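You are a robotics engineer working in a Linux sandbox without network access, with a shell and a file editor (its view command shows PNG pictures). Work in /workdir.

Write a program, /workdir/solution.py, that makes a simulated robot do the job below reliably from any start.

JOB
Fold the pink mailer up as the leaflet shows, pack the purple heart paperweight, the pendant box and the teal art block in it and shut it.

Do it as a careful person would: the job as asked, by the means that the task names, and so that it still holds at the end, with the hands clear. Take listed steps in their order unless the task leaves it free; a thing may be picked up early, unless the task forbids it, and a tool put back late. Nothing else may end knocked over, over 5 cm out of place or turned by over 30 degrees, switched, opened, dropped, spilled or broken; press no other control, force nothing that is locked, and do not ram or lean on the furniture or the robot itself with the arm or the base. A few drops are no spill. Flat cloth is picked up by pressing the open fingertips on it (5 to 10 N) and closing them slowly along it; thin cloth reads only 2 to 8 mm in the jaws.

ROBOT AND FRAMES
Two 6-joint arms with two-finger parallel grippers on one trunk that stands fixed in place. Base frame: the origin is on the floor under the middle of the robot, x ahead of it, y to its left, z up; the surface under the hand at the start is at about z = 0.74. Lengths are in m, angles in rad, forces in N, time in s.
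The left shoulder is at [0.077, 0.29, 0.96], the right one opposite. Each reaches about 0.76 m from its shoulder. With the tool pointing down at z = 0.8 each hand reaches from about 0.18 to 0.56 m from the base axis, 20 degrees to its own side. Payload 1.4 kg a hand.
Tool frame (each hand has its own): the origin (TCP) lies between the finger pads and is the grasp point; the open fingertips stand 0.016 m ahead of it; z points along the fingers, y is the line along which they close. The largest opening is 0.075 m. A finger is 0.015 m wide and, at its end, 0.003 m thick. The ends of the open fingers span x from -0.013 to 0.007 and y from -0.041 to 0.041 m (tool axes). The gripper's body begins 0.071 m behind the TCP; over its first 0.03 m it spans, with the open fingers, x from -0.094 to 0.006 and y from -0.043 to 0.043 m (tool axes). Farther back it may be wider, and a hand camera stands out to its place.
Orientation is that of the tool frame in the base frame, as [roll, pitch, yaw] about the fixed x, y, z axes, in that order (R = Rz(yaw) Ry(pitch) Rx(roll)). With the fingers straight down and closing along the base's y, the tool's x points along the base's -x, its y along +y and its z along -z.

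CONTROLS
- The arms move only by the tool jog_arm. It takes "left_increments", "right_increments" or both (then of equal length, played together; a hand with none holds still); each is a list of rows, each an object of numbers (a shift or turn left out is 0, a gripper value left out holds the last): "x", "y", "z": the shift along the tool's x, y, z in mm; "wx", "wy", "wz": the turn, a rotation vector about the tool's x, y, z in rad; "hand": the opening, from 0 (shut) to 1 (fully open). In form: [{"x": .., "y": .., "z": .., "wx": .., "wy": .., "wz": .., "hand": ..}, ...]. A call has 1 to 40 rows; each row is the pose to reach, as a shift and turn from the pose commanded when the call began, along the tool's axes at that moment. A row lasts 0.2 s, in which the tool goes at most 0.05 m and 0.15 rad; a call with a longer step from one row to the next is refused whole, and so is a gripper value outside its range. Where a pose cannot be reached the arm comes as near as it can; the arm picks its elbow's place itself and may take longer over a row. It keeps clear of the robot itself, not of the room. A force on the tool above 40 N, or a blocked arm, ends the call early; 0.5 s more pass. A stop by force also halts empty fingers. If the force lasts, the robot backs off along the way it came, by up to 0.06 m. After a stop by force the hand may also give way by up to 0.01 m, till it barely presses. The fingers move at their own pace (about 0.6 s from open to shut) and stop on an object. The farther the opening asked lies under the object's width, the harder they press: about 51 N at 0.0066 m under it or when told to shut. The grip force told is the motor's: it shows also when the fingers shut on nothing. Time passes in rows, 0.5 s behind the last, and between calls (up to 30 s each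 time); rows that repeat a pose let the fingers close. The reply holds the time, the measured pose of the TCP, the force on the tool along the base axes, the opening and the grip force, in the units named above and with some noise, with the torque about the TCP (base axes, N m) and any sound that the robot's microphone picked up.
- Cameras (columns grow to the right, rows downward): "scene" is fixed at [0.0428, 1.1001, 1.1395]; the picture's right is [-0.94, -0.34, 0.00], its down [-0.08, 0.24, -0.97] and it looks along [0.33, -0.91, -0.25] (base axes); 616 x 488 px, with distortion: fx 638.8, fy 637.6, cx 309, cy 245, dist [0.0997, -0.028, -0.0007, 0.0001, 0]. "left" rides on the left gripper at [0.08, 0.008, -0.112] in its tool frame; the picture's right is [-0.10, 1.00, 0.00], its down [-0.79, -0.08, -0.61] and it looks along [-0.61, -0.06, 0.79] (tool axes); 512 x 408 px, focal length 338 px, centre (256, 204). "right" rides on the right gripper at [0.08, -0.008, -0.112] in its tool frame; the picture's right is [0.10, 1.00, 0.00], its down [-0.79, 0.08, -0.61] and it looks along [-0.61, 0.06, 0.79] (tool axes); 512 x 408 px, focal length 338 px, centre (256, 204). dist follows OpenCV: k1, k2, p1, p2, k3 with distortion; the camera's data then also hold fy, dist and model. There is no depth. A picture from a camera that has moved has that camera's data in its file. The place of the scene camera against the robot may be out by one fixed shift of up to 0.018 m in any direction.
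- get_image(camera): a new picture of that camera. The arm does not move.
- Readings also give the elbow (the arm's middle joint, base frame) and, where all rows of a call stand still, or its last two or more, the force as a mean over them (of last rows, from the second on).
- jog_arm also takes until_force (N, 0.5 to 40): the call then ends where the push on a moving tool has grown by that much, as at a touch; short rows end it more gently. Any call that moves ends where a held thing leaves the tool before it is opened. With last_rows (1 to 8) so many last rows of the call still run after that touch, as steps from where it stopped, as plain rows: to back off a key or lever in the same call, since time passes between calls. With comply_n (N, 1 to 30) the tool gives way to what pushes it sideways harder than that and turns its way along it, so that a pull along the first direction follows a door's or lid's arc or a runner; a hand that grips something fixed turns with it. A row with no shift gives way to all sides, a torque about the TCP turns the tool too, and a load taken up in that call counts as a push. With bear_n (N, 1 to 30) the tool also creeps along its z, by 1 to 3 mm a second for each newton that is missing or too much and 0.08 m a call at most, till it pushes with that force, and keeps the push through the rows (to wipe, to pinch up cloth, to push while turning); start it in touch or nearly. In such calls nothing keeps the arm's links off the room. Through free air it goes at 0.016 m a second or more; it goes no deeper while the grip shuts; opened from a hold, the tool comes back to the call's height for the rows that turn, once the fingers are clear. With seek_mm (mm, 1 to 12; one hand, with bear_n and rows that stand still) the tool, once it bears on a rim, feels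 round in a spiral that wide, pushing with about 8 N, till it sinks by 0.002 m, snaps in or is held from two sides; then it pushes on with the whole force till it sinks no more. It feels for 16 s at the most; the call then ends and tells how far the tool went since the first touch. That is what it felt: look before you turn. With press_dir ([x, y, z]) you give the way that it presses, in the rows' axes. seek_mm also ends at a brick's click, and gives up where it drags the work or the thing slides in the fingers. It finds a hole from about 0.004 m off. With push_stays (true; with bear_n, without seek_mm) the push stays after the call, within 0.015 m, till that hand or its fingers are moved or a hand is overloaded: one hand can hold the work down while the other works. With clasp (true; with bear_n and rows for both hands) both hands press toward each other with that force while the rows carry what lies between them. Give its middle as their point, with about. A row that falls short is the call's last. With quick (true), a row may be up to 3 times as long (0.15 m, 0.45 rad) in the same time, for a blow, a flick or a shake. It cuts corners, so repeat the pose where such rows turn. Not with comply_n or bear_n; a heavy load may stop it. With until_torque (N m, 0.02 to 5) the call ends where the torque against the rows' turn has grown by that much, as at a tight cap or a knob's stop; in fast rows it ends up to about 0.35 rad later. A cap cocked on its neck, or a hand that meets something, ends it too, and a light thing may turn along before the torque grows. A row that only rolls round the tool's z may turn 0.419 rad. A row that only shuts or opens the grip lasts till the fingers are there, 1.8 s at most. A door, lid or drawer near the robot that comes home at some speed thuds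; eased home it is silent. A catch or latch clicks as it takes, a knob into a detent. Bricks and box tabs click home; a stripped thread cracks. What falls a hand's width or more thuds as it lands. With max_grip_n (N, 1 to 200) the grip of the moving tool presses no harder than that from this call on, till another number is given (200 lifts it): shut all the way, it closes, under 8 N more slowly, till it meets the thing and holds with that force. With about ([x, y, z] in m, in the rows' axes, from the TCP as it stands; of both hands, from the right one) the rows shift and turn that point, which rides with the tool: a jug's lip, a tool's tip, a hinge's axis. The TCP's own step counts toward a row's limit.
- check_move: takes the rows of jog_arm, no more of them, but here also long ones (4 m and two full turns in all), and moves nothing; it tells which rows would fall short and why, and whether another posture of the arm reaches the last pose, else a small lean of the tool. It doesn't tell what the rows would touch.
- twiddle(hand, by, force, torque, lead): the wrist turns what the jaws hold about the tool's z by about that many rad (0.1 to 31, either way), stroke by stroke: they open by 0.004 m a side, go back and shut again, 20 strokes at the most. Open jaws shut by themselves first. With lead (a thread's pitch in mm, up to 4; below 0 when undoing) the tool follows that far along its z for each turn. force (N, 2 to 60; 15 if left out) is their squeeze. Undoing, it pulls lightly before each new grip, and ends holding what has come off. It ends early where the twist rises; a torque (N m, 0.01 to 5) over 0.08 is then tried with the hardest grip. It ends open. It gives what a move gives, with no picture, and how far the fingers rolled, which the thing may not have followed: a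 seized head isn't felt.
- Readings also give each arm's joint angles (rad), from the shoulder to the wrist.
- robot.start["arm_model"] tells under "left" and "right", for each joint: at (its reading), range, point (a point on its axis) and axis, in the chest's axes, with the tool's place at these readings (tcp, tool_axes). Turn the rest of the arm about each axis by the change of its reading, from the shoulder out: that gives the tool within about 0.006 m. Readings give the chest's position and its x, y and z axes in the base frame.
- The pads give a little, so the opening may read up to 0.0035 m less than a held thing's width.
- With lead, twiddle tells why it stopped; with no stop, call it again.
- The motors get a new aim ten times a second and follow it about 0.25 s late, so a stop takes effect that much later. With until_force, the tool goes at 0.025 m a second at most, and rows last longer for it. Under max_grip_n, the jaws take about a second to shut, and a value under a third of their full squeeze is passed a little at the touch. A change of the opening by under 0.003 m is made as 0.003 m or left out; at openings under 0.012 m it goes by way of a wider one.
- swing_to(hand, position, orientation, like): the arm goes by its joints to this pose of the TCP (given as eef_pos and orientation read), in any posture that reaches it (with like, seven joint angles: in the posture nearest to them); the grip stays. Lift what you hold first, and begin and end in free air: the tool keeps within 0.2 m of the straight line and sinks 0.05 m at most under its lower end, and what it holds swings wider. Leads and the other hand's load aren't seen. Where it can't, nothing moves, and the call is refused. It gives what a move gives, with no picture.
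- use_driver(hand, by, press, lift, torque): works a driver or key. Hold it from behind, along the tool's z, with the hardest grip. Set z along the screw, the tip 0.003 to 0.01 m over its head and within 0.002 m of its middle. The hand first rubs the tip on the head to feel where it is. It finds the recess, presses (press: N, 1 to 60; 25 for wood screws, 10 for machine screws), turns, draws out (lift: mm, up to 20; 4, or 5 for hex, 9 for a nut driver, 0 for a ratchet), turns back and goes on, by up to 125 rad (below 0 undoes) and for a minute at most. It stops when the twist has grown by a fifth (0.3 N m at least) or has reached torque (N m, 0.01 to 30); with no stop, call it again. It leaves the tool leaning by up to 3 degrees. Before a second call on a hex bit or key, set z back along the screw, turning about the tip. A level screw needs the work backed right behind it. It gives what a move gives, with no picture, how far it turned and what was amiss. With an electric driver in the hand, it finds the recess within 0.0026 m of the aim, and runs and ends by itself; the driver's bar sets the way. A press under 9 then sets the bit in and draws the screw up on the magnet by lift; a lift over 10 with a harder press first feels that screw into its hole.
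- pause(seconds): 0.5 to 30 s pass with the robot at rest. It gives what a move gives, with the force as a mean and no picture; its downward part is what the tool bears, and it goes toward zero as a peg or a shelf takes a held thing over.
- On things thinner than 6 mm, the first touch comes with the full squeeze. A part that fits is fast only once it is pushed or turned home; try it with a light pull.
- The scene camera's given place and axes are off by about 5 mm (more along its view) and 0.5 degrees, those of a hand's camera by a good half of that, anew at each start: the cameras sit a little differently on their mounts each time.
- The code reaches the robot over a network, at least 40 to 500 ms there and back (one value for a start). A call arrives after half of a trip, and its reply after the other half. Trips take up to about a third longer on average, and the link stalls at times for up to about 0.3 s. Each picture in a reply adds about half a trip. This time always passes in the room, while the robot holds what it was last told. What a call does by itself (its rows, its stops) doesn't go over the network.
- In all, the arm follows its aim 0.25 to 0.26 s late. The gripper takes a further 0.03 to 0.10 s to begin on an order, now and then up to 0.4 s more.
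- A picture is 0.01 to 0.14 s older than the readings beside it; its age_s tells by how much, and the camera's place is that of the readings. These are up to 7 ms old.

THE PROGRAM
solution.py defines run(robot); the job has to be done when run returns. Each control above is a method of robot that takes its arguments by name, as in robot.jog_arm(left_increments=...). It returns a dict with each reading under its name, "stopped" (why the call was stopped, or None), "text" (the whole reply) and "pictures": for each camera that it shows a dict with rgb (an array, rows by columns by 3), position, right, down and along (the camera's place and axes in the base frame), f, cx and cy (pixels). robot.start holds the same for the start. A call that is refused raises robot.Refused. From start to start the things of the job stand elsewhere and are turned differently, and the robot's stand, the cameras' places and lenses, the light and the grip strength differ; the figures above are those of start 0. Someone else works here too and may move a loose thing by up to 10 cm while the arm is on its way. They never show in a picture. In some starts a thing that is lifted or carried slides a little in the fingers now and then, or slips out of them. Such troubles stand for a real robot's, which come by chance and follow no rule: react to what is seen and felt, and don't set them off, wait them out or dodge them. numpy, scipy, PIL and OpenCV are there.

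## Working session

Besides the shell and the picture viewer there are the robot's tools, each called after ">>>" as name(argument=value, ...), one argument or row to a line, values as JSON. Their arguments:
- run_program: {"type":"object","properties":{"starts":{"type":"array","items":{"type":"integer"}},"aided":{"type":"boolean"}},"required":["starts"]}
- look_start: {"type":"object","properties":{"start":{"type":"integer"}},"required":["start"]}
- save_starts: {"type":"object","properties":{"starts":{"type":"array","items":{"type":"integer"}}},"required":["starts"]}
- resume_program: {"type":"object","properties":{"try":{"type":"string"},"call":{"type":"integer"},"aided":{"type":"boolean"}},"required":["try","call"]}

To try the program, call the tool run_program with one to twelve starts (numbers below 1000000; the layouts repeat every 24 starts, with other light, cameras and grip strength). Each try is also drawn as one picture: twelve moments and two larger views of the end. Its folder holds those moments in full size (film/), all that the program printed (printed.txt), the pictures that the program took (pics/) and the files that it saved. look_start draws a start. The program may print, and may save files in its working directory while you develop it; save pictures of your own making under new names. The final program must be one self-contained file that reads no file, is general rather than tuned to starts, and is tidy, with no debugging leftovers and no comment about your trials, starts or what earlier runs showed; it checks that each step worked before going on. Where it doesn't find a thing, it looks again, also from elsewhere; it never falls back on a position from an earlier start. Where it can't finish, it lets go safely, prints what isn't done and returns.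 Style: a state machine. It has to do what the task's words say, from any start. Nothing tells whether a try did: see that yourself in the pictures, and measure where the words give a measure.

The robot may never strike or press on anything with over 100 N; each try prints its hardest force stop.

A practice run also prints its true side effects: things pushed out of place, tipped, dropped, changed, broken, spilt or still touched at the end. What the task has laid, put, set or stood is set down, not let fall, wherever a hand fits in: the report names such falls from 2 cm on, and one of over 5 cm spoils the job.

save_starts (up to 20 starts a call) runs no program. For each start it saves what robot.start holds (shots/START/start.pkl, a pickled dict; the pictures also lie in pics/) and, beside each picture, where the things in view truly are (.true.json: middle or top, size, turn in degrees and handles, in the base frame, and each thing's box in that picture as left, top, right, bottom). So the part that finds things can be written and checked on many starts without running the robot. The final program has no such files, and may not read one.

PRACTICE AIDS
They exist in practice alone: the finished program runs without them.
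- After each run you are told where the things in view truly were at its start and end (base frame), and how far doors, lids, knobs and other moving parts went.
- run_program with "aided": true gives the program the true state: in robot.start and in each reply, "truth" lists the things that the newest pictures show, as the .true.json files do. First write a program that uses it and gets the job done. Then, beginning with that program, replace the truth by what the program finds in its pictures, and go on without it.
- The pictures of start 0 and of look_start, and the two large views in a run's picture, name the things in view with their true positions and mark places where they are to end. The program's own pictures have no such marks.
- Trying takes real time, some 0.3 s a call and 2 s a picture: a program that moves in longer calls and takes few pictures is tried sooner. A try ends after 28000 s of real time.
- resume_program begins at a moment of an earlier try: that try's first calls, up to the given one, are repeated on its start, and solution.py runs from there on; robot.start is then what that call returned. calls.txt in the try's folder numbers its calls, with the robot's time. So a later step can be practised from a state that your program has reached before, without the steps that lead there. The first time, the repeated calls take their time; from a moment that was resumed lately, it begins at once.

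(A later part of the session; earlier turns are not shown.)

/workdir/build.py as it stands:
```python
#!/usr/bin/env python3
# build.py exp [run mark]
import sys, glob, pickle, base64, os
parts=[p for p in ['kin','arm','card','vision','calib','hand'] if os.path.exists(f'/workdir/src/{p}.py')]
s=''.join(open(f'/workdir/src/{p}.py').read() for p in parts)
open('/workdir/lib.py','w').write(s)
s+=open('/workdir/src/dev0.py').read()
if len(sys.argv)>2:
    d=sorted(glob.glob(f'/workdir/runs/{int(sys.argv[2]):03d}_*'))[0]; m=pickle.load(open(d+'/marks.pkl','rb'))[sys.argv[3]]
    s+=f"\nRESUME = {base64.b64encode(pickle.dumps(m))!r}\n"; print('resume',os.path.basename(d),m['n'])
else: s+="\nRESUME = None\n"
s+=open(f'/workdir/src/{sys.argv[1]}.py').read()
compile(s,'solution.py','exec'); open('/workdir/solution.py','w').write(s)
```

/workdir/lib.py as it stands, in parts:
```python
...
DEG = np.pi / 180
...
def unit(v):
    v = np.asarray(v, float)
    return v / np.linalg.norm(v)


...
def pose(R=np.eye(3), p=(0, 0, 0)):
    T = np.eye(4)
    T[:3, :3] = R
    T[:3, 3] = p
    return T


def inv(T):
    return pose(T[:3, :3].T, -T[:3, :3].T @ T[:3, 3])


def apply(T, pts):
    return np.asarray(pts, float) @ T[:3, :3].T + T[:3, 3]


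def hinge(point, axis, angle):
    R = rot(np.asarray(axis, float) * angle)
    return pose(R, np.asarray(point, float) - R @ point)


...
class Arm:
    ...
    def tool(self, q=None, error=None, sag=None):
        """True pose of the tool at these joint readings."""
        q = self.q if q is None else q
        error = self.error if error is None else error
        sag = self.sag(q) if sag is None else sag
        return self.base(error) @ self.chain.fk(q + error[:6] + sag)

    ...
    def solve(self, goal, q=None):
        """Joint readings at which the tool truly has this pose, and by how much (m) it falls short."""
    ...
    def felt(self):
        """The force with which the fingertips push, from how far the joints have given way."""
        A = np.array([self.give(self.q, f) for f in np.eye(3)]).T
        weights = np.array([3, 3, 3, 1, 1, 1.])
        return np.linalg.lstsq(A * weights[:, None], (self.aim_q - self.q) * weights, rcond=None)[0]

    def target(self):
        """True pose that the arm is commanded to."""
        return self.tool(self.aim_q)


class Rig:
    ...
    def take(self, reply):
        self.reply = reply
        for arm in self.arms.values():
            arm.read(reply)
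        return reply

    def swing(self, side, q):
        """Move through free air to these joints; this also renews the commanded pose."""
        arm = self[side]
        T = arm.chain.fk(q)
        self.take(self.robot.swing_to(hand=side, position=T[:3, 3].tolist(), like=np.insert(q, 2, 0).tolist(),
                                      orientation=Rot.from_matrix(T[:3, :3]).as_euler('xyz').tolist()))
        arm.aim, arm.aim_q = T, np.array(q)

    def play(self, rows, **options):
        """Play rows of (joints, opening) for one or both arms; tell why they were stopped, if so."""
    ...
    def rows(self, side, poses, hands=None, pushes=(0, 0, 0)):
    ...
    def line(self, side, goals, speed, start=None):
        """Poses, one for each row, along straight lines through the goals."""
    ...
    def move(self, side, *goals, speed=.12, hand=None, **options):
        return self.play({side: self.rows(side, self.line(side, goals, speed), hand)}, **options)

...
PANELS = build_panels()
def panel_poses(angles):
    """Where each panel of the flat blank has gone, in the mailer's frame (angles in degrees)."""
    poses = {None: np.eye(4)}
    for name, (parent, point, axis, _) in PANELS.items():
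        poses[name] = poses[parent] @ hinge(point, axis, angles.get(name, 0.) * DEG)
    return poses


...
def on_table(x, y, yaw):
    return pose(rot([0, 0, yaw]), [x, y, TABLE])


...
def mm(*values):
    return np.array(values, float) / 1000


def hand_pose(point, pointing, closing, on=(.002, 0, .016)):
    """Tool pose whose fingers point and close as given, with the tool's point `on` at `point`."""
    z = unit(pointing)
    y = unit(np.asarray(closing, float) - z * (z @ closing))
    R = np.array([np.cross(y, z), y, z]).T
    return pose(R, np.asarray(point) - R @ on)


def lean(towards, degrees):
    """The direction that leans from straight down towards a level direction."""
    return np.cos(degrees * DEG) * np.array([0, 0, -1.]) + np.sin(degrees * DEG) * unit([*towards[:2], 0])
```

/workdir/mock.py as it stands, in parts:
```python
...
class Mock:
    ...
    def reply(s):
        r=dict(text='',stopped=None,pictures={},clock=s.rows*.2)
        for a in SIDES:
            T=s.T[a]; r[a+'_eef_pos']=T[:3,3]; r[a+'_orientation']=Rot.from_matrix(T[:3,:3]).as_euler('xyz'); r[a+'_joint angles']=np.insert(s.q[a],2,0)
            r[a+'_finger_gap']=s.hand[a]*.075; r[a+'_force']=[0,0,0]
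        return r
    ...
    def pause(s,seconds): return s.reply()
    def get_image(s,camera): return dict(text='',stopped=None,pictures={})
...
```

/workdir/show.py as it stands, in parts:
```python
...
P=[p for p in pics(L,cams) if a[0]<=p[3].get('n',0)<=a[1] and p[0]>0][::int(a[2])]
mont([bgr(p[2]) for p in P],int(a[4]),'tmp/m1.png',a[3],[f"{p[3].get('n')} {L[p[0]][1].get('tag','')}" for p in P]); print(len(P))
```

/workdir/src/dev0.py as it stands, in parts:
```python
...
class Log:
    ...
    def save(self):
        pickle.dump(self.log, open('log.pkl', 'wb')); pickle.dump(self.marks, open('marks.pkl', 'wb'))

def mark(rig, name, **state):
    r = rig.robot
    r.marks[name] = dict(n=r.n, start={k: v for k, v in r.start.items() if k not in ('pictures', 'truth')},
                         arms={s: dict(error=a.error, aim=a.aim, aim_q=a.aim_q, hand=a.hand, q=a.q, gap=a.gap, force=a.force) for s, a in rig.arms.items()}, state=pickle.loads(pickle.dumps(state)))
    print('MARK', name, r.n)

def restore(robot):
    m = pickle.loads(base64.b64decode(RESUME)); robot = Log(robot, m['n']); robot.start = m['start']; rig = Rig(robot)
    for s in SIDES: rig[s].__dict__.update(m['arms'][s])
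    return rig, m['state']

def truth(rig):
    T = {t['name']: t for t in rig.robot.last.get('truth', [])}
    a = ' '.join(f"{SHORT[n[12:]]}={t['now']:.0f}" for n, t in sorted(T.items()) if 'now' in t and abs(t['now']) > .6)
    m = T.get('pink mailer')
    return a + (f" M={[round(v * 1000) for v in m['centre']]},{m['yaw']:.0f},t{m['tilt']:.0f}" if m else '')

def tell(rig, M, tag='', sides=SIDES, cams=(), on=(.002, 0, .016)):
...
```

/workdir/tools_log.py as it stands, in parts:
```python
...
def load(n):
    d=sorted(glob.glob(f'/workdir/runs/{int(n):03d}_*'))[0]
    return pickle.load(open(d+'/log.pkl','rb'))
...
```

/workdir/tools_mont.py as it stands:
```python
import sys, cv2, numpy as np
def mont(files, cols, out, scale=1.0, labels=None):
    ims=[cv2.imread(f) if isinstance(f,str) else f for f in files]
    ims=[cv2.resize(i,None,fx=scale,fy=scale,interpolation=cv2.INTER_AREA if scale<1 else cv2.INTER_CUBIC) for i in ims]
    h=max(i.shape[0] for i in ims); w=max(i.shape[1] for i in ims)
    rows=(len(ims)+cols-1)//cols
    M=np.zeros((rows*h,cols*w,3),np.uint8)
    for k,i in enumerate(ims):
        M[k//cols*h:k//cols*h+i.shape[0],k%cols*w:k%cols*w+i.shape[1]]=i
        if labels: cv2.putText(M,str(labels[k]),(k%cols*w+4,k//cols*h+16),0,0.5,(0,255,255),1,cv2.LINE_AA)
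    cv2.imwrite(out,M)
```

>>> resume_program(
  try="007_start4",
  call=38,
  aided=true,
)

```text
start 4: the program ran to its end; ended at 100 s after 37 calls; force stops 0; side effects: mailer is still touched; picture: runs/013_start4/film.png
truly, at the start (base frame, m): pink mailer middle [0.383, -0.062, 0.741], turned -97.0 degrees; purple heart paperweight middle [0.485, 0.204, 0.748], turned 97.0 degrees; pink mailer inside top [0.387, -0.062, 0.743], turned -97.0 degrees; pendant box middle [0.628, 0.203, 0.748], turned -27.0 degrees; teal art block middle [0.348, -0.322, 0.748], turned -87.0 degrees; pink mailer right wall top middle [0.364, -0.21, 0.741], turned to -0.0 degrees (shut 90.0, open 0.0); pink mailer right inner wall middle [0.36, -0.241, 0.741], turned to -0.0 degrees (shut 90.0, open 0.0); pink mailer right outer wall middle [0.368, -0.178, 0.741], turned to -0.0 degrees (shut 90.0, open 0.0); gold paste cup middle [0.31, 0.49, 0.768], turned -40.0 degrees; pink mailer right back ear middle [0.448, -0.178, 0.741], turned to 0.0 degrees (shut 90.0, open 0.0); pink mailer right front ear middle [0.291, -0.158, 0.741], turned to -0.0 degrees (shut 90.0, open 0.0); small riser cup middle [0.31, 0.575, 0.76], turned -90.0 degrees; small riser cup middle [0.393, 0.49, 0.76], turned -20.0 degrees; pink mailer right lid wing middle [0.529, -0.179, 0.741], turned to 0.0 degrees (shut 90.0, open 0.0); pink mailer back wall middle [0.463, -0.072, 0.741], turned to -0.0 degrees (shut 90.0, open 0.0); silver paste cup middle [0.393, 0.575, 0.768], turned 10.0 degrees
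truly, at the end (base frame, m): pink mailer middle [0.383, -0.061, 0.741], turned -98.0 degrees; purple heart paperweight middle [0.485, 0.204, 0.748], turned 97.0 degrees; pink mailer inside top [0.387, -0.062, 0.743], turned -98.0 degrees; pendant box middle [0.628, 0.203, 0.748], turned -27.0 degrees; teal art block middle [0.348, -0.322, 0.748], turned -87.0 degrees; pink mailer back wall middle [0.463, -0.072, 0.742], turned to 0.1 degrees (shut 90.0, open 0.0); pink mailer right outer wall middle [0.368, -0.178, 0.742], turned to 0.1 degrees (shut 90.0, open 0.0); pink mailer front wall middle [0.304, -0.051, 0.742], turned to 0.5 degrees (shut 90.0, open 0.0); pink mailer left inner wall middle [0.407, 0.119, 0.742], turned to -0.0 degrees (shut 90.0, open 0.0); pink mailer left wall top middle [0.403, 0.088, 0.742], turned to -0.0 degrees (shut 90.0, open 0.0); pink mailer right back ear middle [0.447, -0.178, 0.742], turned to 0.0 degrees (shut 90.0, open 0.0); pink mailer right front ear middle [0.291, -0.157, 0.742], turned to 0.0 degrees (shut 90.0, open 0.0); pink mailer right wall top middle [0.363, -0.21, 0.742], turned to -0.0 degrees (shut 90.0, open 0.0); pink mailer left outer wall middle [0.399, 0.055, 0.741], turned to 0.0 degrees (shut 90.0, open 0.0); pink mailer left front ear middle [0.319, 0.056, 0.742], turned to 1.1 degrees (shut 90.0, open 0.0); pink mailer right inner wall middle [0.359, -0.241, 0.742], turned to -0.0 degrees (shut 90.0, open 0.0)
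truly, parts that move: pink mailer right wall top turns from 90 (shut) to 0 (open) degrees: -0 at the start, -0 to -0 on the way, -0 at the end; pink mailer right inner wall turns from 90 (shut) to 0 (open) degrees: -0 at the start, -0 to -0 on the way, -0 at the end; pink mailer right outer wall turns from 90 (shut) to 0 (open) degrees: -0 at the start, -0 to 0.1 on the way, 0.1 at the end; pink mailer right back ear turns from 90 (shut) to 0 (open) degrees: 0 at the start, 0 to 0 on the way, 0 at the end; pink mailer right front ear turns from 90 (shut) to 0 (open) degrees: -0 at the start, -0 to -0 on the way, 0 at the end; pink mailer right lid wing turns from 90 (shut) to 0 (open) degrees: 0 at the start, 0 to 0 on the way, 0 at the end; pink mailer back wall turns from 90 (shut) to 0 (open) degrees: -0 at the start, -0 to 0.1 on the way, 0.1 at the end; pink mailer left inner wall turns from 90 (shut) to 0 (open) degrees: -0 at the start, -0 to -0 on the way, -0 at the end
41 hold  r:[27.5  3.3  1.6] d[-14.7  -1.1  15.3] P[ -0.    0.3 -13.6] g0.0  M=[383, -62, 741],-97,t0
MARK hold 41
46 touch  l:[-131.1  -75.9    2. ] d[-6.9 -2.  -0.9] P[ 3.8 -0.1 -3.3] g20.5  M=[383, -61, 741],-97,t0
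48 up t20 P3 top16  l:[-122.9  -73.4   14.8] d[-1.6  0.5 -1.4] P[-0.  -0.2  1.4] g20.3 feL=1 M=[383, -61, 741],-97,t0
49 wait  l:[-122.6  -73.2   15. ] d[-1.3  0.7 -1.2] P[ 0.1 -0.2  1.1] g20.3 feL=1 M=[383, -61, 741],-97,t0
50 wait  l:[-122.5  -73.    15.2] d[-1.2  0.9 -1. ] P[ 0.2 -0.3  0.9] g20.3 feL=1 M=[383, -61, 741],-97,t0
51 rest  feL=1 M=[383, -61, 741],-97,t0
56 touch  l:[-130.9   76.6    1.2] d[-7.5 -0.  -0.9] P[ 2.9 -0.2 -0.9] g20.5  M=[383, -61, 741],-97,t0
58 up t20 P3 top56  l:[-106.4   77.    38.4] d[0.1 0.6 0.5] P[ 0.2 -0.1 -0.4] g20.3 beL=1 M=[383, -61, 741],-97,t0
59 rest  beL=1 M=[383, -61, 741],-97,t0
64 touch  l:[ -49.7 -107.3    2.4] d[ -4.9 -15.2  -3.8] P[-0.   5.9 -3.2] g20.8 feL=1 M=[383, -61, 741],-97,t0
66 up t15 P6 top56  l:[-46.7 -73.4  48.9] d[-0.2  0.4 -0.2] P[ 0.1 -0.3  0.6] g20.3 feL=1 M=[383, -61, 741],-98,t0
67 rest  feL=1 M=[383, -61, 741],-98,t0
72 touch  l:[-210.   -28.9    1.9] d[-3.5 -1.5  0.4] P[ 2.2  0.2 -2.3] g20.5 feL=1 M=[383, -61, 741],-98,t0
74 up t20 P2 top40  l:[-182.1  -28.    69.9] d[-1.6 -0.6 -2.6] P[-0.6  0.2  3. ] g20.3 feL=1 M=[383, -61, 741],-98,t0
75 rest  feL=1 M=[383, -61, 741],-98,t0
```

```bash
cd /workdir && cat > src/e3.py <<'E'
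def pry_test(rig, M, side, edge, inward, r, tilt, P, top, step=4, Fp=.5, down=1.5, gap=.02, first=False, roll=0):
    inward = unit(inward); up = np.array([0, 0, 1.])
    s = 1 if side == 'left' else -1
    on = (.0035, s * gap / 2, .016)
    G = lambda p: M @ hand_pose(p, lean(inward, tilt), -s * inward, on=on) @ hinge(on, [0, 1, 0], roll * DEG)
    z0 = .003 * np.sin(tilt * DEG)
    e = np.array([edge[0], edge[1], z0])
    rig.move(side, G(e - .012 * inward + .04 * up), G(e - .012 * inward + .006 * up), hand=gap / .075)
    R = M[:3, :3]
    poses = [G(e - .012 * inward + z * up) for z in (.003, .001, 0)] + [G(e - d * inward) for d in (.008, .004, 0, 0, 0, 0)]
    pushes = [R @ (-down * up)] * 6 + [R @ (-down * up + P * k * inward) for k in (.5, 1, 1)]
    rig.play({side: rig.rows(side, poses, pushes=pushes)})
    if first: rig.robot.get_image(camera=side)
    a = rig[side]; p0 = apply(inv(M) @ a.tool(), on) * 1e3
    aa = np.arange(step, top + .1, step) * DEG
    poses = [G(e + r * inward * (1 - np.cos(a)) + r * np.sin(a) * up) for a in aa]
    pushes = [R @ (P * (inward * np.cos(a) - up * np.sin(a)) + Fp * min(1, a / .4) * (inward * np.sin(a) + up * np.cos(a))) for a in aa]
    rig.play({side: rig.rows(side, poses, pushes=pushes)}); t = truth(rig)
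    T = rig[side].tool(); rig.move(side, pose(p=R @ (-.03 * inward + .005 * up)) @ T)
    print(f't{tilt} P{P} top{top} step{step} down{down} roll{roll}', p0, '|', t, '|', truth(rig))
    return {t['name']: t for t in rig.robot.last['truth']}


def run(robot):
    rig, st = restore(robot); place = st['place']
    M = on_table(*place)
    try:
        rig.swing('left', rig['left'].solve(M @ hand_pose(mm(-150, -76, 60), lean([1, 0], 30), [-1, 0, 0]), rig['left'].chain.at)[0])
        todo = [(20, 3, 48, 24, 1.5), (45, 3, 48, 24, 1.5), (45, 8, 48, 8, 1.5), (58, 3, 48, 8, 1.5), (58, 8, 48, 24, 1.5), (45, 1.5, 48, 24, 1.5), (5, 3, 48, 24, 1.5), (45, 3, 48, 8, 1.5)]
        for name, edge, r in (('left front ear', mm(-131, -76, 0), .046), ('left back ear', mm(-131, 76, 0), .046), ('left lid wing', mm(-125.5, 168, 0), .0485), ('left inner wall', mm(-210.5, -28, 0), .11)):
            first = True
            while todo:
                tilt, P, top, step, down = todo.pop(0)
                if r > .1: top, step = top * .75, step * .75
                T = pry_test(rig, M, 'left', edge, [1, 0, 0], r, tilt, P, top, step, down=down, first=first); first = False
                if T.get('pink mailer ' + name, {'now': 0})['now'] > 1.8: break
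    finally:
        rig.robot.save()
E
./py build.py e3 13 hold; ./py mock.py 2>&1 | sed "s/rig.robot.last\['truth'\]//" | tail -5
```

```text
resume 013_start4 41
    T = pry_test(rig, M, 'left', edge, [1, 0, 0], r, tilt, P, top, step, down=down, first=first); first = False
  File "/workdir/solution.py", line 632, in pry_test
    return {t['name']: t for t in }
                                  ~~~~~~~~~~~~~~^^^^^^^^^
KeyError: 'truth'
```

```bash
cd /workdir && sed -i "s/r=dict(text='',stopped=None,pictures={},clock=s.rows\*.2)/r=dict(text='',stopped=None,pictures={},truth=[],clock=s.rows*.2)/" mock.py; ./py mock.py 2>&1 | tail -15
```

```text
t20 P3 top48 step24 down1.5 roll0 [-124.   -74.     2.6] |  | 
t45 P3 top48 step24 down1.5 roll0 [-128.3  -75.7    3.4] |  | 
t45 P8 top48 step8 down1.5 roll0 [-120.7  -75.3    9.9] |  | 
t58 P3 top48 step8 down1.5 roll0 [-129.8  -76.1    2.6] |  | 
t58 P8 top48 step24 down1.5 roll0 [-125.   -76.6    8.1] |  | 
t45 P1.5 top48 step24 down1.5 roll0 [-130.6  -75.8    1.5] |  | 
t5 P3 top48 step24 down1.5 roll0 [-121.3  -73.     0.5] |  | 
t45 P3 top48 step8 down1.5 roll0 [-128.3  -75.7    3.4] |  | 
```

>>> resume_program(
  try="013_start4",
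  call=41,
  aided=true,
)

```text
start 4: the program crashed; ended at 74 s after 15 calls; force stops 0; side effects: mailer is still touched; picture: runs/014_start4/film.png
truly, at the start (base frame, m): pink mailer middle [0.383, -0.062, 0.741], turned -97.0 degrees; purple heart paperweight middle [0.485, 0.204, 0.748], turned 97.0 degrees; pink mailer inside top [0.387, -0.062, 0.743], turned -97.0 degrees; pendant box middle [0.628, 0.203, 0.748], turned -27.0 degrees; teal art block middle [0.348, -0.322, 0.748], turned -87.0 degrees; pink mailer right wall top middle [0.364, -0.21, 0.741], turned to -0.0 degrees (shut 90.0, open 0.0); pink mailer right inner wall middle [0.36, -0.241, 0.741], turned to -0.0 degrees (shut 90.0, open 0.0); pink mailer right outer wall middle [0.368, -0.178, 0.741], turned to -0.0 degrees (shut 90.0, open 0.0); gold paste cup middle [0.31, 0.49, 0.768], turned -40.0 degrees; pink mailer right back ear middle [0.448, -0.178, 0.741], turned to 0.0 degrees (shut 90.0, open 0.0); pink mailer right front ear middle [0.291, -0.158, 0.741], turned to -0.0 degrees (shut 90.0, open 0.0); small riser cup middle [0.31, 0.575, 0.76], turned -90.0 degrees; small riser cup middle [0.393, 0.49, 0.76], turned -20.0 degrees; pink mailer right lid wing middle [0.529, -0.179, 0.741], turned to 0.0 degrees (shut 90.0, open 0.0); pink mailer back wall middle [0.463, -0.072, 0.741], turned to -0.0 degrees (shut 90.0, open 0.0); silver paste cup middle [0.393, 0.575, 0.768], turned 10.0 degrees
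truly, at the end (base frame, m): pink mailer middle [0.383, -0.061, 0.741], turned -97.0 degrees; purple heart paperweight middle [0.485, 0.204, 0.748], turned 97.0 degrees; pink mailer inside top [0.387, -0.062, 0.743], turned -97.0 degrees; pendant box middle [0.628, 0.203, 0.748], turned -27.0 degrees; teal art block middle [0.348, -0.322, 0.748], turned -87.0 degrees; pink mailer left back ear middle [0.475, 0.035, 0.745], turned to 9.0 degrees (shut 90.0, open 0.0); pink mailer back wall middle [0.463, -0.072, 0.741], turned to 0.0 degrees (shut 90.0, open 0.0); pink mailer right outer wall middle [0.368, -0.178, 0.741], turned to 0.0 degrees (shut 90.0, open 0.0); pink mailer left wall top middle [0.402, 0.087, 0.742], turned to -0.0 degrees (shut 90.0, open 0.0); pink mailer front wall middle [0.303, -0.051, 0.741], turned to 0.0 degrees (shut 90.0, open 0.0); pink mailer left inner wall middle [0.406, 0.118, 0.742], turned to -0.0 degrees (shut 90.0, open 0.0); pink mailer left outer wall middle [0.398, 0.055, 0.741], turned to 0.0 degrees (shut 90.0, open 0.0); pink mailer right back ear middle [0.447, -0.178, 0.741], turned to 0.0 degrees (shut 90.0, open 0.0); pink mailer left lid wing middle [0.554, 0.015, 0.742], turned to -0.0 degrees (shut 90.0, open 0.0); pink mailer right front ear middle [0.291, -0.158, 0.742], turned to 0.0 degrees (shut 90.0, open 0.0); pink mailer right wall top middle [0.364, -0.21, 0.742], turned to -0.0 degrees (shut 90.0, open 0.0)
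truly, parts that move: pink mailer right wall top turns from 90 (shut) to 0 (open) degrees: -0 at the start, -0 to -0 on the way, -0 at the end; pink mailer right inner wall turns from 90 (shut) to 0 (open) degrees: -0 at the start, -0 to -0 on the way, -0 at the end; pink mailer right outer wall turns from 90 (shut) to 0 (open) degrees: -0 at the start, -0 to -0 on the way, 0 at the end; pink mailer right back ear turns from 90 (shut) to 0 (open) degrees: 0 at the start, 0 to 0 on the way, 0 at the end; pink mailer right front ear turns from 90 (shut) to 0 (open) degrees: -0 at the start, -0 to -0 on the way, 0 at the end; pink mailer right lid wing turns from 90 (shut) to 0 (open) degrees: 0 at the start, 0 to 0 on the way, 0 at the end; pink mailer back wall turns from 90 (shut) to 0 (open) degrees: -0 at the start, -0 to -0 on the way, 0 at the end; pink mailer left inner wall turns from 90 (shut) to 0 (open) degrees: -0 at the start, -0 to -0 on the way, -0 at the end
t20 P3 top48 step24 down1.5 roll0 [-131.1  -76.3    1.4] |  M=[383, -61, 741],-97,t0 |  M=[383, -61, 741],-97,t0
t45 P3 top48 step24 down1.5 roll0 [-132.3  -76.4    1.8] | feL=38 M=[383, -61, 741],-97,t0 | feL=14 M=[383, -61, 741],-97,t0
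t45 P8 top48 step8 down1.5 roll0 [-130.1   74.4    2.3] | beL=30 M=[383, -61, 741],-97,t0 | beL=9 M=[383, -61, 741],-97,t0
Traceback (most recent call last):
  File "solution.py", line 646, in run
    T = pry_test(rig, M, 'left', edge, [1, 0, 0], r, tilt, P, top, step, down=down, first=first); first = False
  File "solution.py", line 619, in pry_test
    rig.move(side, G(e - .012 * inward + .04 * up), G(e - .012 * inward + .006 * up), hand=gap / .075)
    ~~~~~~~~^^^^^^^^^^^^^^^^^^^^^^^^^^^^^^^^^^^^^^^^^^^^^^^^^^^^^^^^^^^^^^^^^^^^^^^^^^^^^^^^^^^^^^^^^^
  File "solution.py", line 265, in move
    return self.play({side: self.rows(side, self.line(side, goals, speed), hand)}, **options)
                            ~~~~~~~~~^^^^^^^^^^^^^^^^^^^^^^^^^^^^^^^^^^^^^^^^^^^
  File "solution.py", line 248, in rows
    raise Failure(f'the {side} hand cannot reach {np.round(T[:3, 3], 3)} (short by {short:.3f})')
<run_path>.Failure: the left hand cannot reach [0.6 0.1 0.8] (short by 0.022)
```

```bash
cd /workdir
cat > tmp/lay.py <<'E'
import json,glob,numpy as np,cv2
from lib import *
ims=[]
for k in range(24):
    T={}
    for f in glob.glob(f'shots/{k}/pics/*.true.json'):
        for t in json.load(open(f))['things']: T.setdefault(t['name'],t)
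    m=T['pink mailer']; M=on_table(m['centre'][0],m['centre'][1],m['yaw']*DEG)
    im=np.full((260,330,3),255,'u1'); px=lambda p:np.round(np.c_[165-np.atleast_2d(p)[:,1]*280,260-np.atleast_2d(p)[:,0]*280]).astype('i4')
    for x in (.2,.4,.6): cv2.line(im,tuple(px([x,1])[0]),tuple(px([x,-1])[0]),(210,210,210))
    cv2.line(im,(165,0),(165,260),(210,210,210))
    for p in PANELS.values(): cv2.polylines(im,[px(apply(M,np.c_[p[3],0*p[3][:,0]]))],True,(120,80,220))
    for n,t in T.items():
        if 'size' in t and 'centre' in t and not n.startswith('pink mailer') or 'leaflet' in n:
            s=t.get('size',[.02,.02]); c=np.array([[1,1,0],[1,-1,0],[-1,-1,0],[-1,1,0]])*[s[0]/2,s[1]/2,0]
            col={'purple heart paperweight':(200,0,150),'pendant box':(0,0,200),'teal art block':(150,150,0)}.get(n,(90,90,90))
            cv2.polylines(im,[px(apply(on_table(*t['centre'][:2],t.get('yaw',0)*DEG),c))],True,col,2 if col[0]!=90 else 1)
    cv2.putText(im,f"{k}: {m['centre'][0]:.2f} {m['centre'][1]:.2f} {m['yaw']:.0f}",(3,14),0,.5,(0,0,0)); cv2.rectangle(im,(0,0),(329,259),(0,0,0)); ims.append(im)
from tools_mont import mont
mont(ims,5,'tmp/m1.png')
E
./py tmp/lay.py
```

```text
(no output)
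```

View /workdir/tmp/m1.png

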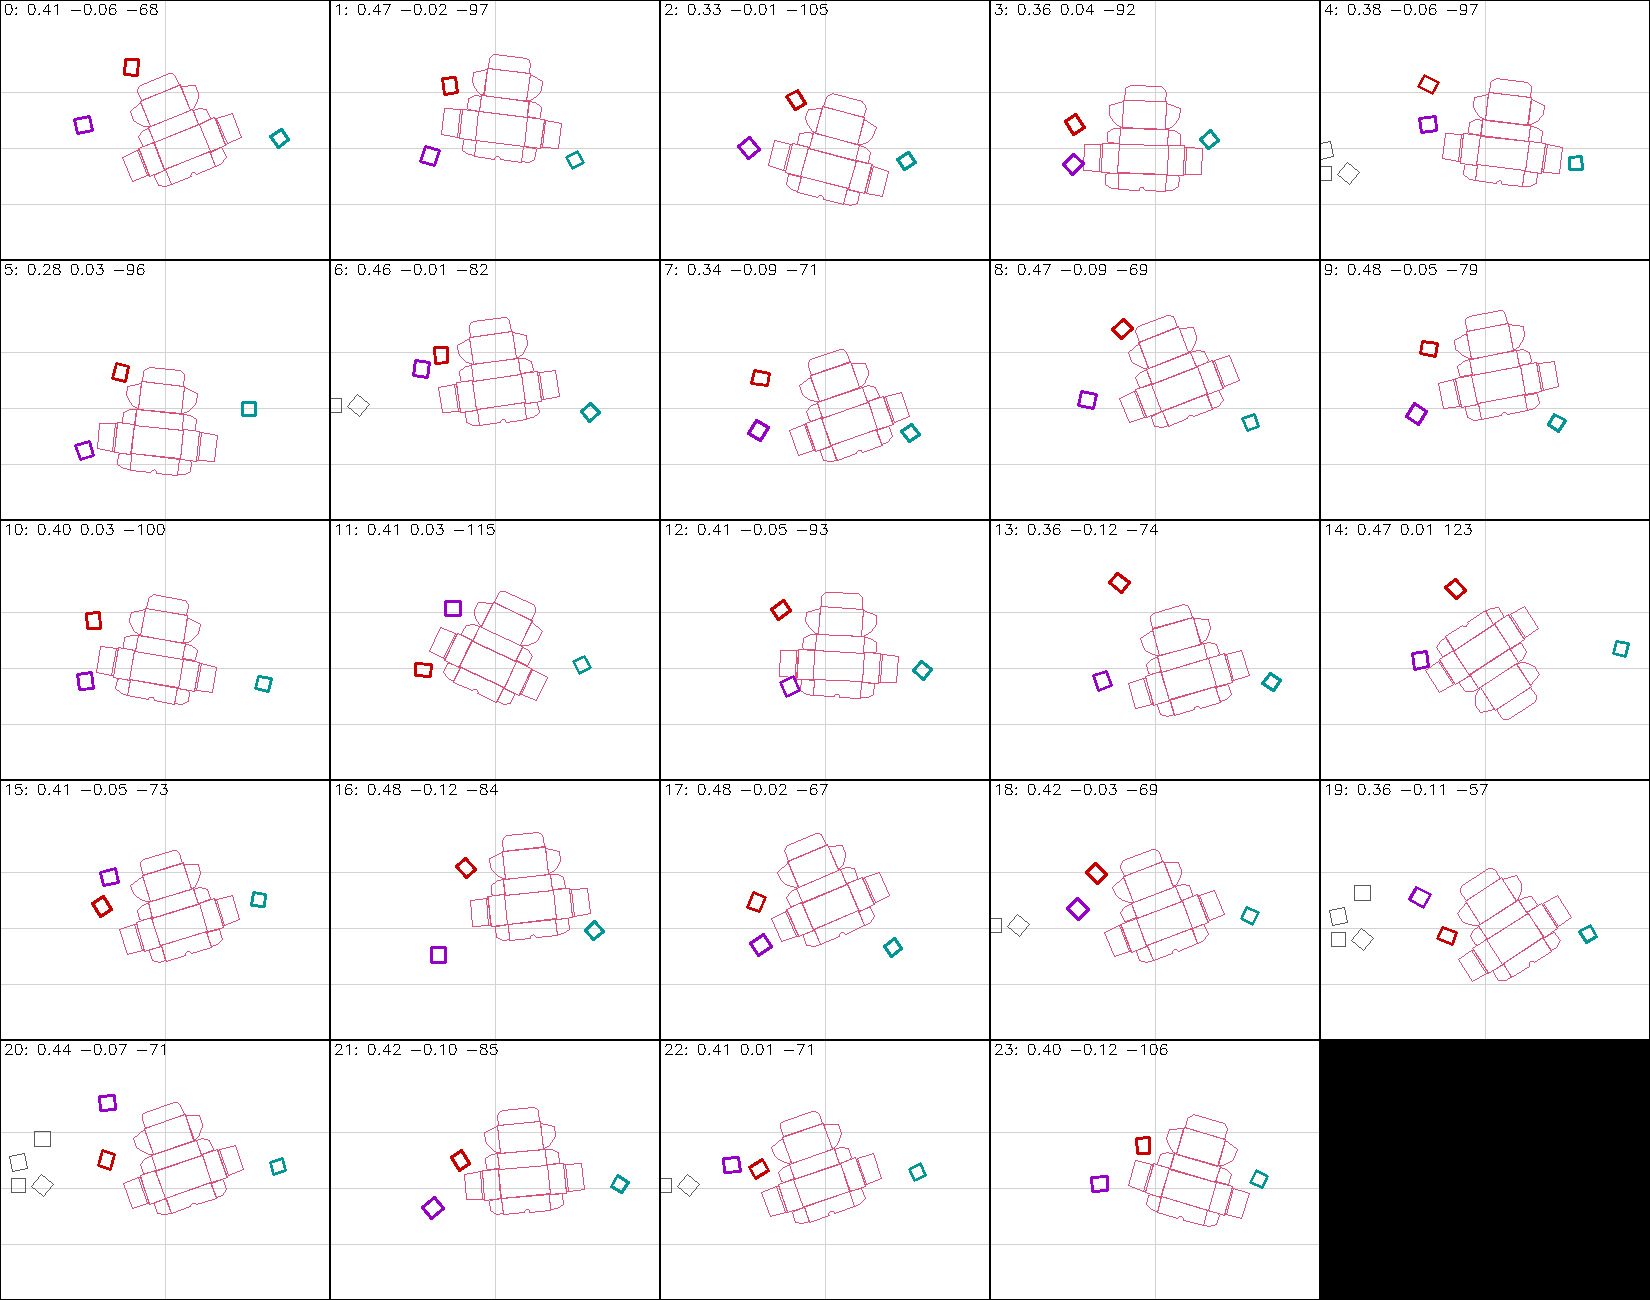

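```bash
cd /workdir && cat > src/e4.py <<'E'
UP = np.array([0, 0, 1.])
def pry_test(rig, M, side, edge, inward, path, heading=None, tilt=45, P=3, Fp=.5, down=1.5, gap=.02, parts=3, tag=''):
    inward = unit(inward); heading = inward if heading is None else unit(heading)
    s = 1 if side == 'left' else -1
    on = (.0035, s * gap / 2, .016)
    G = lambda p: M @ hand_pose(p, lean(heading, tilt), -s * heading, on=on)
    e = np.array([edge[0], edge[1], .002])
    rig.move(side, pose(p=[0, 0, .03]) @ rig[side].target())
    rig.swing(side, rig[side].solve(G(e - .012 * inward + .05 * UP), rig[side].chain.at)[0])
    rig.move(side, G(e - .012 * inward + .006 * UP), hand=gap / .075)
    R = M[:3, :3]
    poses = [G(e - .012 * inward + z * UP) for z in (.003, .001, 0)] + [G(e - d * inward) for d in (.008, .004, 0, 0, 0, 0)]
    pushes = [R @ (-down * UP)] * 6 + [R @ (-down * UP + P * k * inward) for k in (.5, 1, 1)]
    rig.play({side: rig.rows(side, poses, pushes=pushes)}); tell(rig, M, tag + ' touch', [side], [side], on=on)
    for chunk in np.array_split(np.linspace(0, 1, 3 * parts + 1)[1:], parts):
        poses, pushes = [], []
        for u in chunk:
            p, n, t = path(u); poses.append(G(p)); pushes.append(R @ (P * t + Fp * u * n))
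        rig.play({side: rig.rows(side, poses, pushes=pushes)}); tell(rig, M, f'{p * 1e3}', [side], [side] if u == 1 else [], on=on)
    T = rig[side].tool(); rig.move(side, pose(p=R @ (-.03 * inward + .005 * UP)) @ T); print('   rest', truth(rig))

def flap(panel, edge, inward, **angles):
    def path(u):
        T = panel_poses({k.replace('_', ' '): v * u for k, v in angles.items()})[panel]
        return apply(T, [edge[0], edge[1], .002]), T[:3, 2], T[:3, :3] @ inward
    return edge, inward, path

def run(robot):
    rig, st = restore(robot); place = st['place']
    M = on_table(*place)
    try:
        pry_test(rig, M, 'left', *flap('innerL', mm(-210.5, -28), [1, 0, 0], outerL=33, topL=15, innerL=13), P=2, tag='side')
        pry_test(rig, M, 'left', *flap('wingL', mm(-125.5, 165), [1, 0, 0], back=30, lid=10, wingL=17), heading=[1, .45, 0], P=3, tag='wing')
        pry_test(rig, M, 'left', *flap('front', mm(-60, -110), [0, 1, 0], front=40), heading=[1, 1, 0], P=5, Fp=2, tag='front')
        mark(rig, 'pried', place=place)
    finally:
        rig.robot.save()
E
./py build.py e4 13 hold; ./py mock.py 2>&1 | tail -4 | cut -c1-200
```

```text
resume 013_start4 41
68 [ -60.  -103.6   28.2]  l:[-61.6 -86.7  34.3] d[-0. -0.  0.] P[ 0.  0. -0.] g20.0 
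70 [-60.  -96.   39.5]  l:[-63.1 -80.2  44. ] d[-0. -0.  0.] P[ 0.  0. -0.] g20.0 
   rest 
MARK pried 71
```

>>> resume_program(
  try="013_start4",
  call=41,
  aided=true,
)

```text
start 4: the program crashed; ended at 80 s after 23 calls; force stops 0; side effects: mailer is still touched; picture: runs/015_start4/film.png
truly, at the start (base frame, m): pink mailer middle [0.383, -0.062, 0.741], turned -97.0 degrees; purple heart paperweight middle [0.485, 0.204, 0.748], turned 97.0 degrees; pink mailer inside top [0.387, -0.062, 0.743], turned -97.0 degrees; pendant box middle [0.628, 0.203, 0.748], turned -27.0 degrees; teal art block middle [0.348, -0.322, 0.748], turned -87.0 degrees; pink mailer right wall top middle [0.364, -0.21, 0.741], turned to -0.0 degrees (shut 90.0, open 0.0); pink mailer right inner wall middle [0.36, -0.241, 0.741], turned to -0.0 degrees (shut 90.0, open 0.0); pink mailer right outer wall middle [0.368, -0.178, 0.741], turned to -0.0 degrees (shut 90.0, open 0.0); gold paste cup middle [0.31, 0.49, 0.768], turned -40.0 degrees; pink mailer right back ear middle [0.448, -0.178, 0.741], turned to 0.0 degrees (shut 90.0, open 0.0); pink mailer right front ear middle [0.291, -0.158, 0.741], turned to -0.0 degrees (shut 90.0, open 0.0); small riser cup middle [0.31, 0.575, 0.76], turned -90.0 degrees; small riser cup middle [0.393, 0.49, 0.76], turned -20.0 degrees; pink mailer right lid wing middle [0.529, -0.179, 0.741], turned to 0.0 degrees (shut 90.0, open 0.0); pink mailer back wall middle [0.463, -0.072, 0.741], turned to -0.0 degrees (shut 90.0, open 0.0); silver paste cup middle [0.393, 0.575, 0.768], turned 10.0 degrees
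truly, at the end (base frame, m): pink mailer middle [0.383, -0.061, 0.741], turned -97.0 degrees; purple heart paperweight middle [0.485, 0.204, 0.748], turned 97.0 degrees; pink mailer inside top [0.387, -0.062, 0.743], turned -97.0 degrees; pendant box middle [0.628, 0.203, 0.748], turned -27.0 degrees; teal art block middle [0.348, -0.322, 0.748], turned -87.0 degrees; pink mailer back wall middle [0.463, -0.072, 0.741], turned to 0.0 degrees (shut 90.0, open 0.0); pink mailer right outer wall middle [0.368, -0.178, 0.741], turned to 0.0 degrees (shut 90.0, open 0.0); pink mailer left front ear middle [0.318, 0.055, 0.742], turned to 0.0 degrees (shut 90.0, open 0.0); pink mailer front wall middle [0.303, -0.051, 0.741], turned to 0.0 degrees (shut 90.0, open 0.0); pink mailer right back ear middle [0.447, -0.178, 0.742], turned to 0.0 degrees (shut 90.0, open 0.0); pink mailer right front ear middle [0.291, -0.158, 0.742], turned to 0.0 degrees (shut 90.0, open 0.0); pink mailer right wall top middle [0.364, -0.21, 0.742], turned to -0.0 degrees (shut 90.0, open 0.0); pink mailer right inner wall middle [0.36, -0.241, 0.742], turned to -0.0 degrees (shut 90.0, open 0.0); pink mailer left outer wall middle [0.398, 0.055, 0.741], turned to 0.0 degrees (shut 90.0, open 0.0); pink mailer lid middle [0.541, -0.082, 0.742], turned to -0.0 degrees (shut 90.0, open 0.0); pink mailer left back ear middle [0.475, 0.035, 0.742], turned to 0.0 degrees (shut 90.0, open 0.0)
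truly, parts that move: pink mailer right wall top turns from 90 (shut) to 0 (open) degrees: -0 at the start, -0 to -0 on the way, -0 at the end; pink mailer right inner wall turns from 90 (shut) to 0 (open) degrees: -0 at the start, -0 to -0 on the way, -0 at the end; pink mailer right outer wall turns from 90 (shut) to 0 (open) degrees: -0 at the start, -0 to -0 on the way, 0 at the end; pink mailer right back ear turns from 90 (shut) to 0 (open) degrees: 0 at the start, 0 to 0 on the way, 0 at the end; pink mailer right front ear turns from 90 (shut) to 0 (open) degrees: -0 at the start, -0 to -0 on the way, 0 at the end; pink mailer right lid wing turns from 90 (shut) to 0 (open) degrees: 0 at the start, 0 to 0 on the way, 0 at the end; pink mailer back wall turns from 90 (shut) to 0 (open) degrees: -0 at the start, -0 to -0 on the way, 0 at the end; pink mailer left inner wall turns from 90 (shut) to 0 (open) degrees: -0 at the start, -0 to 0.9 on the way, 0.9 at the end
46 side touch  l:[-210.8  -29.1    1.9] d[-1.8 -1.   0. ] P[ 2.5  0.3 -1.7] g20.3  M=[383, -61, 741],-97,t0
47 [-205.4  -28.    34.9]  l:[-204.4  -28.    33.9] d[-1.6  0.1 -2.5] P[-0.7 -0.1  2. ] g20.3 iL=1 tL=1 M=[383, -61, 741],-97,t0
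48 [-191.1  -28.    64.6]  l:[-189.8  -27.7   63.2] d[-0.3  0.3 -1.7] P[-0.8 -0.1  1.3] g20.3 iL=1 tL=1 M=[383, -61, 741],-97,t0
50 [-168.9  -28.    88.6]  l:[-167.7  -28.6   86.3] d[ 0.7 -0.6 -1.3] P[-1.8  0.3  1.6] g20.3 iL=1 tL=1 M=[383, -61, 741],-97,t0
   rest iL=1 tL=1 M=[383, -61, 741],-97,t0
56 wing touch  l:[-125.8  164.2    1.4] d[-4.7  2.6 -0.5] P[ 3.6  0.4 -1.7] g20.5  M=[383, -61, 741],-97,t0
57 [-125.2  161.4   29.5]  l:[-120.9  160.8   30.7] d[-2.   1.1 -2.4] P[-0.3 -0.7  1.1] g20.3  M=[383, -61, 741],-97,t0
58 [-124.5  151.1   55.2]  l:[-119.9  151.4   55.9] d[-1.4  1.8 -2.6] P[-0.9 -1.   1.4] g20.3  M=[383, -61, 741],-97,t0
60 [-123.2  134.8   77.4]  l:[-118.6  132.3   77.3] d[-1.  -1.3 -3.4] P[-0.9 -0.1  1.5] g20.3  M=[383, -61, 741],-97,t0
   rest  M=[383, -61, 741],-97,t0
Traceback (most recent call last):
  File "solution.py", line 645, in run
    pry_test(rig, M, 'left', *flap('front', mm(-60, -110), [0, 1, 0], front=40), heading=[1, 1, 0], P=5, Fp=2, tag='front')
    ~~~~~~~~^^^^^^^^^^^^^^^^^^^^^^^^^^^^^^^^^^^^^^^^^^^^^^^^^^^^^^^^^^^^^^^^^^^^^^^^^^^^^^^^^^^^^^^^^^^^^^^^^^^^^^^^^^^^^^^
  File "solution.py", line 621, in pry_test
    rig.move(side, G(e - .012 * inward + .006 * UP), hand=gap / .075)
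    ~~~~~~~~^^^^^^^^^^^^^^^^^^^^^^^^^^^^^^^^^^^^^^^^^^^^^^^^^^^^^^^^^
  File "solution.py", line 265, in move
    return self.play({side: self.rows(side, self.line(side, goals, speed), hand)}, **options)
           ~~~~~~~~~^^^^^^^^^^^^^^^^^^^^^^^^^^^^^^^^^^^^^^^^^^^^^^^^^^^^^^^^^^^^^^^^^^^^^^^^^
  File "solution.py", line 235, in play
    raise Failure(short[0])
<run_path>.Failure: left hand out of reach, approached as far as the arm can: row 1 (row 1: the arm would meet the robot's body; short by 0.017 m and 0.0 rad)
```

```bash
cd /workdir && cat > src/e5.py <<'E'
UP = np.array([0, 0, 1.])
def pry_test(rig, M, side, edge, inward, r, angles, heading=None, tilt=45, P=3, Fp=.7, down=1.5, gap=.02, tag='', wait=()):
    inward = unit(inward); heading = inward if heading is None else unit(heading)
    s = 1 if side == 'left' else -1
    on = (.0035, s * gap / 2, .016)
    G = lambda p: M @ hand_pose(p, lean(heading, tilt), -s * heading, on=on)
    e = np.array([edge[0], edge[1], .002])
    rig.move(side, pose(p=[0, 0, .03]) @ rig[side].target())
    rig.swing(side, rig[side].solve(G(e - .012 * inward + .05 * UP), rig[side].chain.at)[0])
    rig.move(side, G(e - .012 * inward + .006 * UP), hand=gap / .075)
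    R = M[:3, :3]
    poses = [G(e - .012 * inward + z * UP) for z in (.003, .001, 0)] + [G(e - d * inward) for d in (.008, .004, 0, 0, 0, 0)]
    pushes = [R @ (-down * UP)] * 6 + [R @ (-down * UP + P * k * inward) for k in (.5, 1, 1)]
    rig.play({side: rig.rows(side, poses, pushes=pushes)}); rig.robot.get_image(camera=side); print(tag, 'tilt', tilt, 'P', P)
    def say(a):
        p = apply(inv(M) @ rig[side].tool(), on) - (e + r * inward); f = R.T @ rig[side].felt()
        print(f'  cmd {a} tip r={np.hypot(p @ inward, p[2]) * 1e3:.1f} a={np.arctan2(p[2], -p @ inward) / DEG:.1f} F={f}', truth(rig).split('M=')[0])
    for a0 in angles:
        a = a0 * DEG
        t, n = inward * np.cos(a) - UP * np.sin(a), inward * np.sin(a) + UP * np.cos(a)
        rig.play({side: rig.rows(side, [G(e + r * inward - r * t)], pushes=R @ (P * t + Fp * min(1, a / .6) * n))}); say(a0)
        if a0 in wait: rig.take(rig.robot.pause(seconds=6)); say('wait')
        if a0 == angles[1]: rig.robot.get_image(camera=side)
    T = rig[side].tool(); rig.move(side, pose(p=R @ (-.03 * inward + .005 * UP)) @ T); print('   rest', truth(rig))

def run(robot):
    rig, st = restore(robot); place = st['place']
    M = on_table(*place)
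    try:
        pry_test(rig, M, 'left', mm(-131, -76), [1, 0, 0], .046, (6, 12, 20, 30, 45), P=5, tag='feL', wait=(12,))
        pry_test(rig, M, 'left', mm(-131, 76), [1, 0, 0], .046, (6, 12, 20, 30, 45), P=10, tilt=25, tag='beL')
        pry_test(rig, M, 'left', mm(-210.5, -28), [1, 0, 0], .061, (6, 12, 20, 30, 45, 60), P=5, tilt=55, tag='iL')
    finally:
        rig.robot.save()
E
./py build.py e5 13 hold; ./py mock.py 2>&1 | tail -4 | cut -c1-200
```

```text
resume 013_start4 41
  cmd 30 tip r=58.4 a=33.1 F=[-0.  0.  0.] 
  cmd 45 tip r=58.6 a=44.8 F=[-0.  0.  0.] 
  cmd 60 tip r=57.2 a=56.6 F=[-0.  0.  0.] 
   rest 
```

>>> resume_program(
  try="013_start4",
  call=41,
  aided=true,
)

```text
start 4: the program ran to its end; ended at 99 s after 38 calls; force stops 0; side effects: mailer is still touched; picture: runs/016_start4/film.png
truly, at the start (base frame, m): pink mailer middle [0.383, -0.062, 0.741], turned -97.0 degrees; purple heart paperweight middle [0.485, 0.204, 0.748], turned 97.0 degrees; pink mailer inside top [0.387, -0.062, 0.743], turned -97.0 degrees; pendant box middle [0.628, 0.203, 0.748], turned -27.0 degrees; teal art block middle [0.348, -0.322, 0.748], turned -87.0 degrees; pink mailer right wall top middle [0.364, -0.21, 0.741], turned to -0.0 degrees (shut 90.0, open 0.0); pink mailer right inner wall middle [0.36, -0.241, 0.741], turned to -0.0 degrees (shut 90.0, open 0.0); pink mailer right outer wall middle [0.368, -0.178, 0.741], turned to -0.0 degrees (shut 90.0, open 0.0); gold paste cup middle [0.31, 0.49, 0.768], turned -40.0 degrees; pink mailer right back ear middle [0.448, -0.178, 0.741], turned to 0.0 degrees (shut 90.0, open 0.0); pink mailer right front ear middle [0.291, -0.158, 0.741], turned to -0.0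 degrees (shut 90.0, open 0.0); small riser cup middle [0.31, 0.575, 0.76], turned -90.0 degrees; small riser cup middle [0.393, 0.49, 0.76], turned -20.0 degrees; pink mailer right lid wing middle [0.529, -0.179, 0.741], turned to 0.0 degrees (shut 90.0, open 0.0); pink mailer back wall middle [0.463, -0.072, 0.741], turned to -0.0 degrees (shut 90.0, open 0.0); silver paste cup middle [0.393, 0.575, 0.768], turned 10.0 degrees
truly, at the end (base frame, m): pink mailer middle [0.383, -0.061, 0.741], turned -97.0 degrees; purple heart paperweight middle [0.485, 0.204, 0.748], turned 97.0 degrees; pink mailer inside top [0.387, -0.062, 0.743], turned -97.0 degrees; pendant box middle [0.628, 0.203, 0.748], turned -27.0 degrees; teal art block middle [0.348, -0.322, 0.748], turned -87.0 degrees; pink mailer left inner wall middle [0.406, 0.118, 0.742], turned to -0.0 degrees (shut 90.0, open 0.0); pink mailer back wall middle [0.463, -0.072, 0.741], turned to 0.0 degrees (shut 90.0, open 0.0); pink mailer right outer wall middle [0.368, -0.178, 0.742], turned to 0.0 degrees (shut 90.0, open 0.0); pink mailer front wall middle [0.303, -0.051, 0.741], turned to 0.0 degrees (shut 90.0, open 0.0); pink mailer left wall top middle [0.402, 0.087, 0.742], turned to -0.0 degrees (shut 90.0, open 0.0); pink mailer right back ear middle [0.447, -0.178, 0.742], turned to 0.0 degrees (shut 90.0, open 0.0); pink mailer right front ear middle [0.291, -0.158, 0.742], turned to 0.0 degrees (shut 90.0, open 0.0); pink mailer right wall top middle [0.363, -0.21, 0.742], turned to -0.0 degrees (shut 90.0, open 0.0); pink mailer left outer wall middle [0.398, 0.055, 0.741], turned to 0.0 degrees (shut 90.0, open 0.0); pink mailer left front ear middle [0.318, 0.055, 0.747], turned to 13.3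 degrees (shut 90.0, open 0.0); pink mailer right inner wall middle [0.359, -0.241, 0.742], turned to -0.0 degrees (shut 90.0, open 0.0)
truly, parts that move: pink mailer right wall top turns from 90 (shut) to 0 (open) degrees: -0 at the start, -0 to -0 on the way, -0 at the end; pink mailer right inner wall turns from 90 (shut) to 0 (open) degrees: -0 at the start, -0 to -0 on the way, -0 at the end; pink mailer right outer wall turns from 90 (shut) to 0 (open) degrees: -0 at the start, -0 to -0 on the way, 0 at the end; pink mailer right back ear turns from 90 (shut) to 0 (open) degrees: 0 at the start, 0 to 0 on the way, 0 at the end; pink mailer right front ear turns from 90 (shut) to 0 (open) degrees: -0 at the start, -0 to -0 on the way, 0 at the end; pink mailer right lid wing turns from 90 (shut) to 0 (open) degrees: 0 at the start, 0 to 0 on the way, 0 at the end; pink mailer back wall turns from 90 (shut) to 0 (open) degrees: -0 at the start, -0 to -0 on the way, 0 at the end; pink mailer left inner wall turns from 90 (shut) to 0 (open) degrees: -0 at the start, -0 to -0 on the way, -0 at the end
feL tilt 45 P 5
  cmd 6 tip r=46.3 a=5.2 F=[4.5 0.1 0.4] feL=4 
  cmd 12 tip r=46.5 a=10.7 F=[4.5 0.  0. ] feL=9 
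  cmd wait tip r=46.4 a=10.8 F=[4.2 0.1 0.3] feL=10 
  cmd 20 tip r=46.3 a=16.2 F=[2.6 0.1 1.7] feL=15 
  cmd 30 tip r=46.2 a=25.0 F=[3.6 0.2 0.5] feL=23 
  cmd 45 tip r=46.4 a=38.6 F=[ 4.9  0.2 -1.8] feL=37 
   rest feL=13 M=[383, -62, 741],-97,t0
beL tilt 25 P 10
  cmd 6 tip r=43.5 a=3.0 F=[ 8.2 -0.2  1.5] beL=2 
  cmd 12 tip r=43.6 a=11.2 F=[ 8.5 -0.2 -0.1] beL=11 
  cmd 20 tip r=43.5 a=15.5 F=[ 7.5 -0.2  0.7] beL=14 
  cmd 30 tip r=32.2 a=43.3 F=[0.6 0.4 2. ]  
  cmd 45 tip r=34.5 a=57.6 F=[-0.6  0.   0.9]  
   rest  M=[383, -62, 741],-97,t0
iL tilt 55 P 5
  cmd 6 tip r=56.5 a=8.8 F=[-0.4 -0.   1.6] feL=13 
  cmd 12 tip r=56.7 a=14.9 F=[-0.7  0.1  1.3] feL=13 
  cmd 20 tip r=57.0 a=22.5 F=[-0.9 -0.2  1.1] feL=13 
  cmd 30 tip r=57.6 a=31.3 F=[-1.1 -0.2  1. ] feL=13 
  cmd 45 tip r=58.2 a=44.7 F=[-0.3  0.1  0.1] feL=13 
  cmd 60 tip r=57.1 a=56.2 F=[ 0.2  0.2 -0.2] feL=13 
   rest feL=13 M=[383, -61, 741],-97,t0
```

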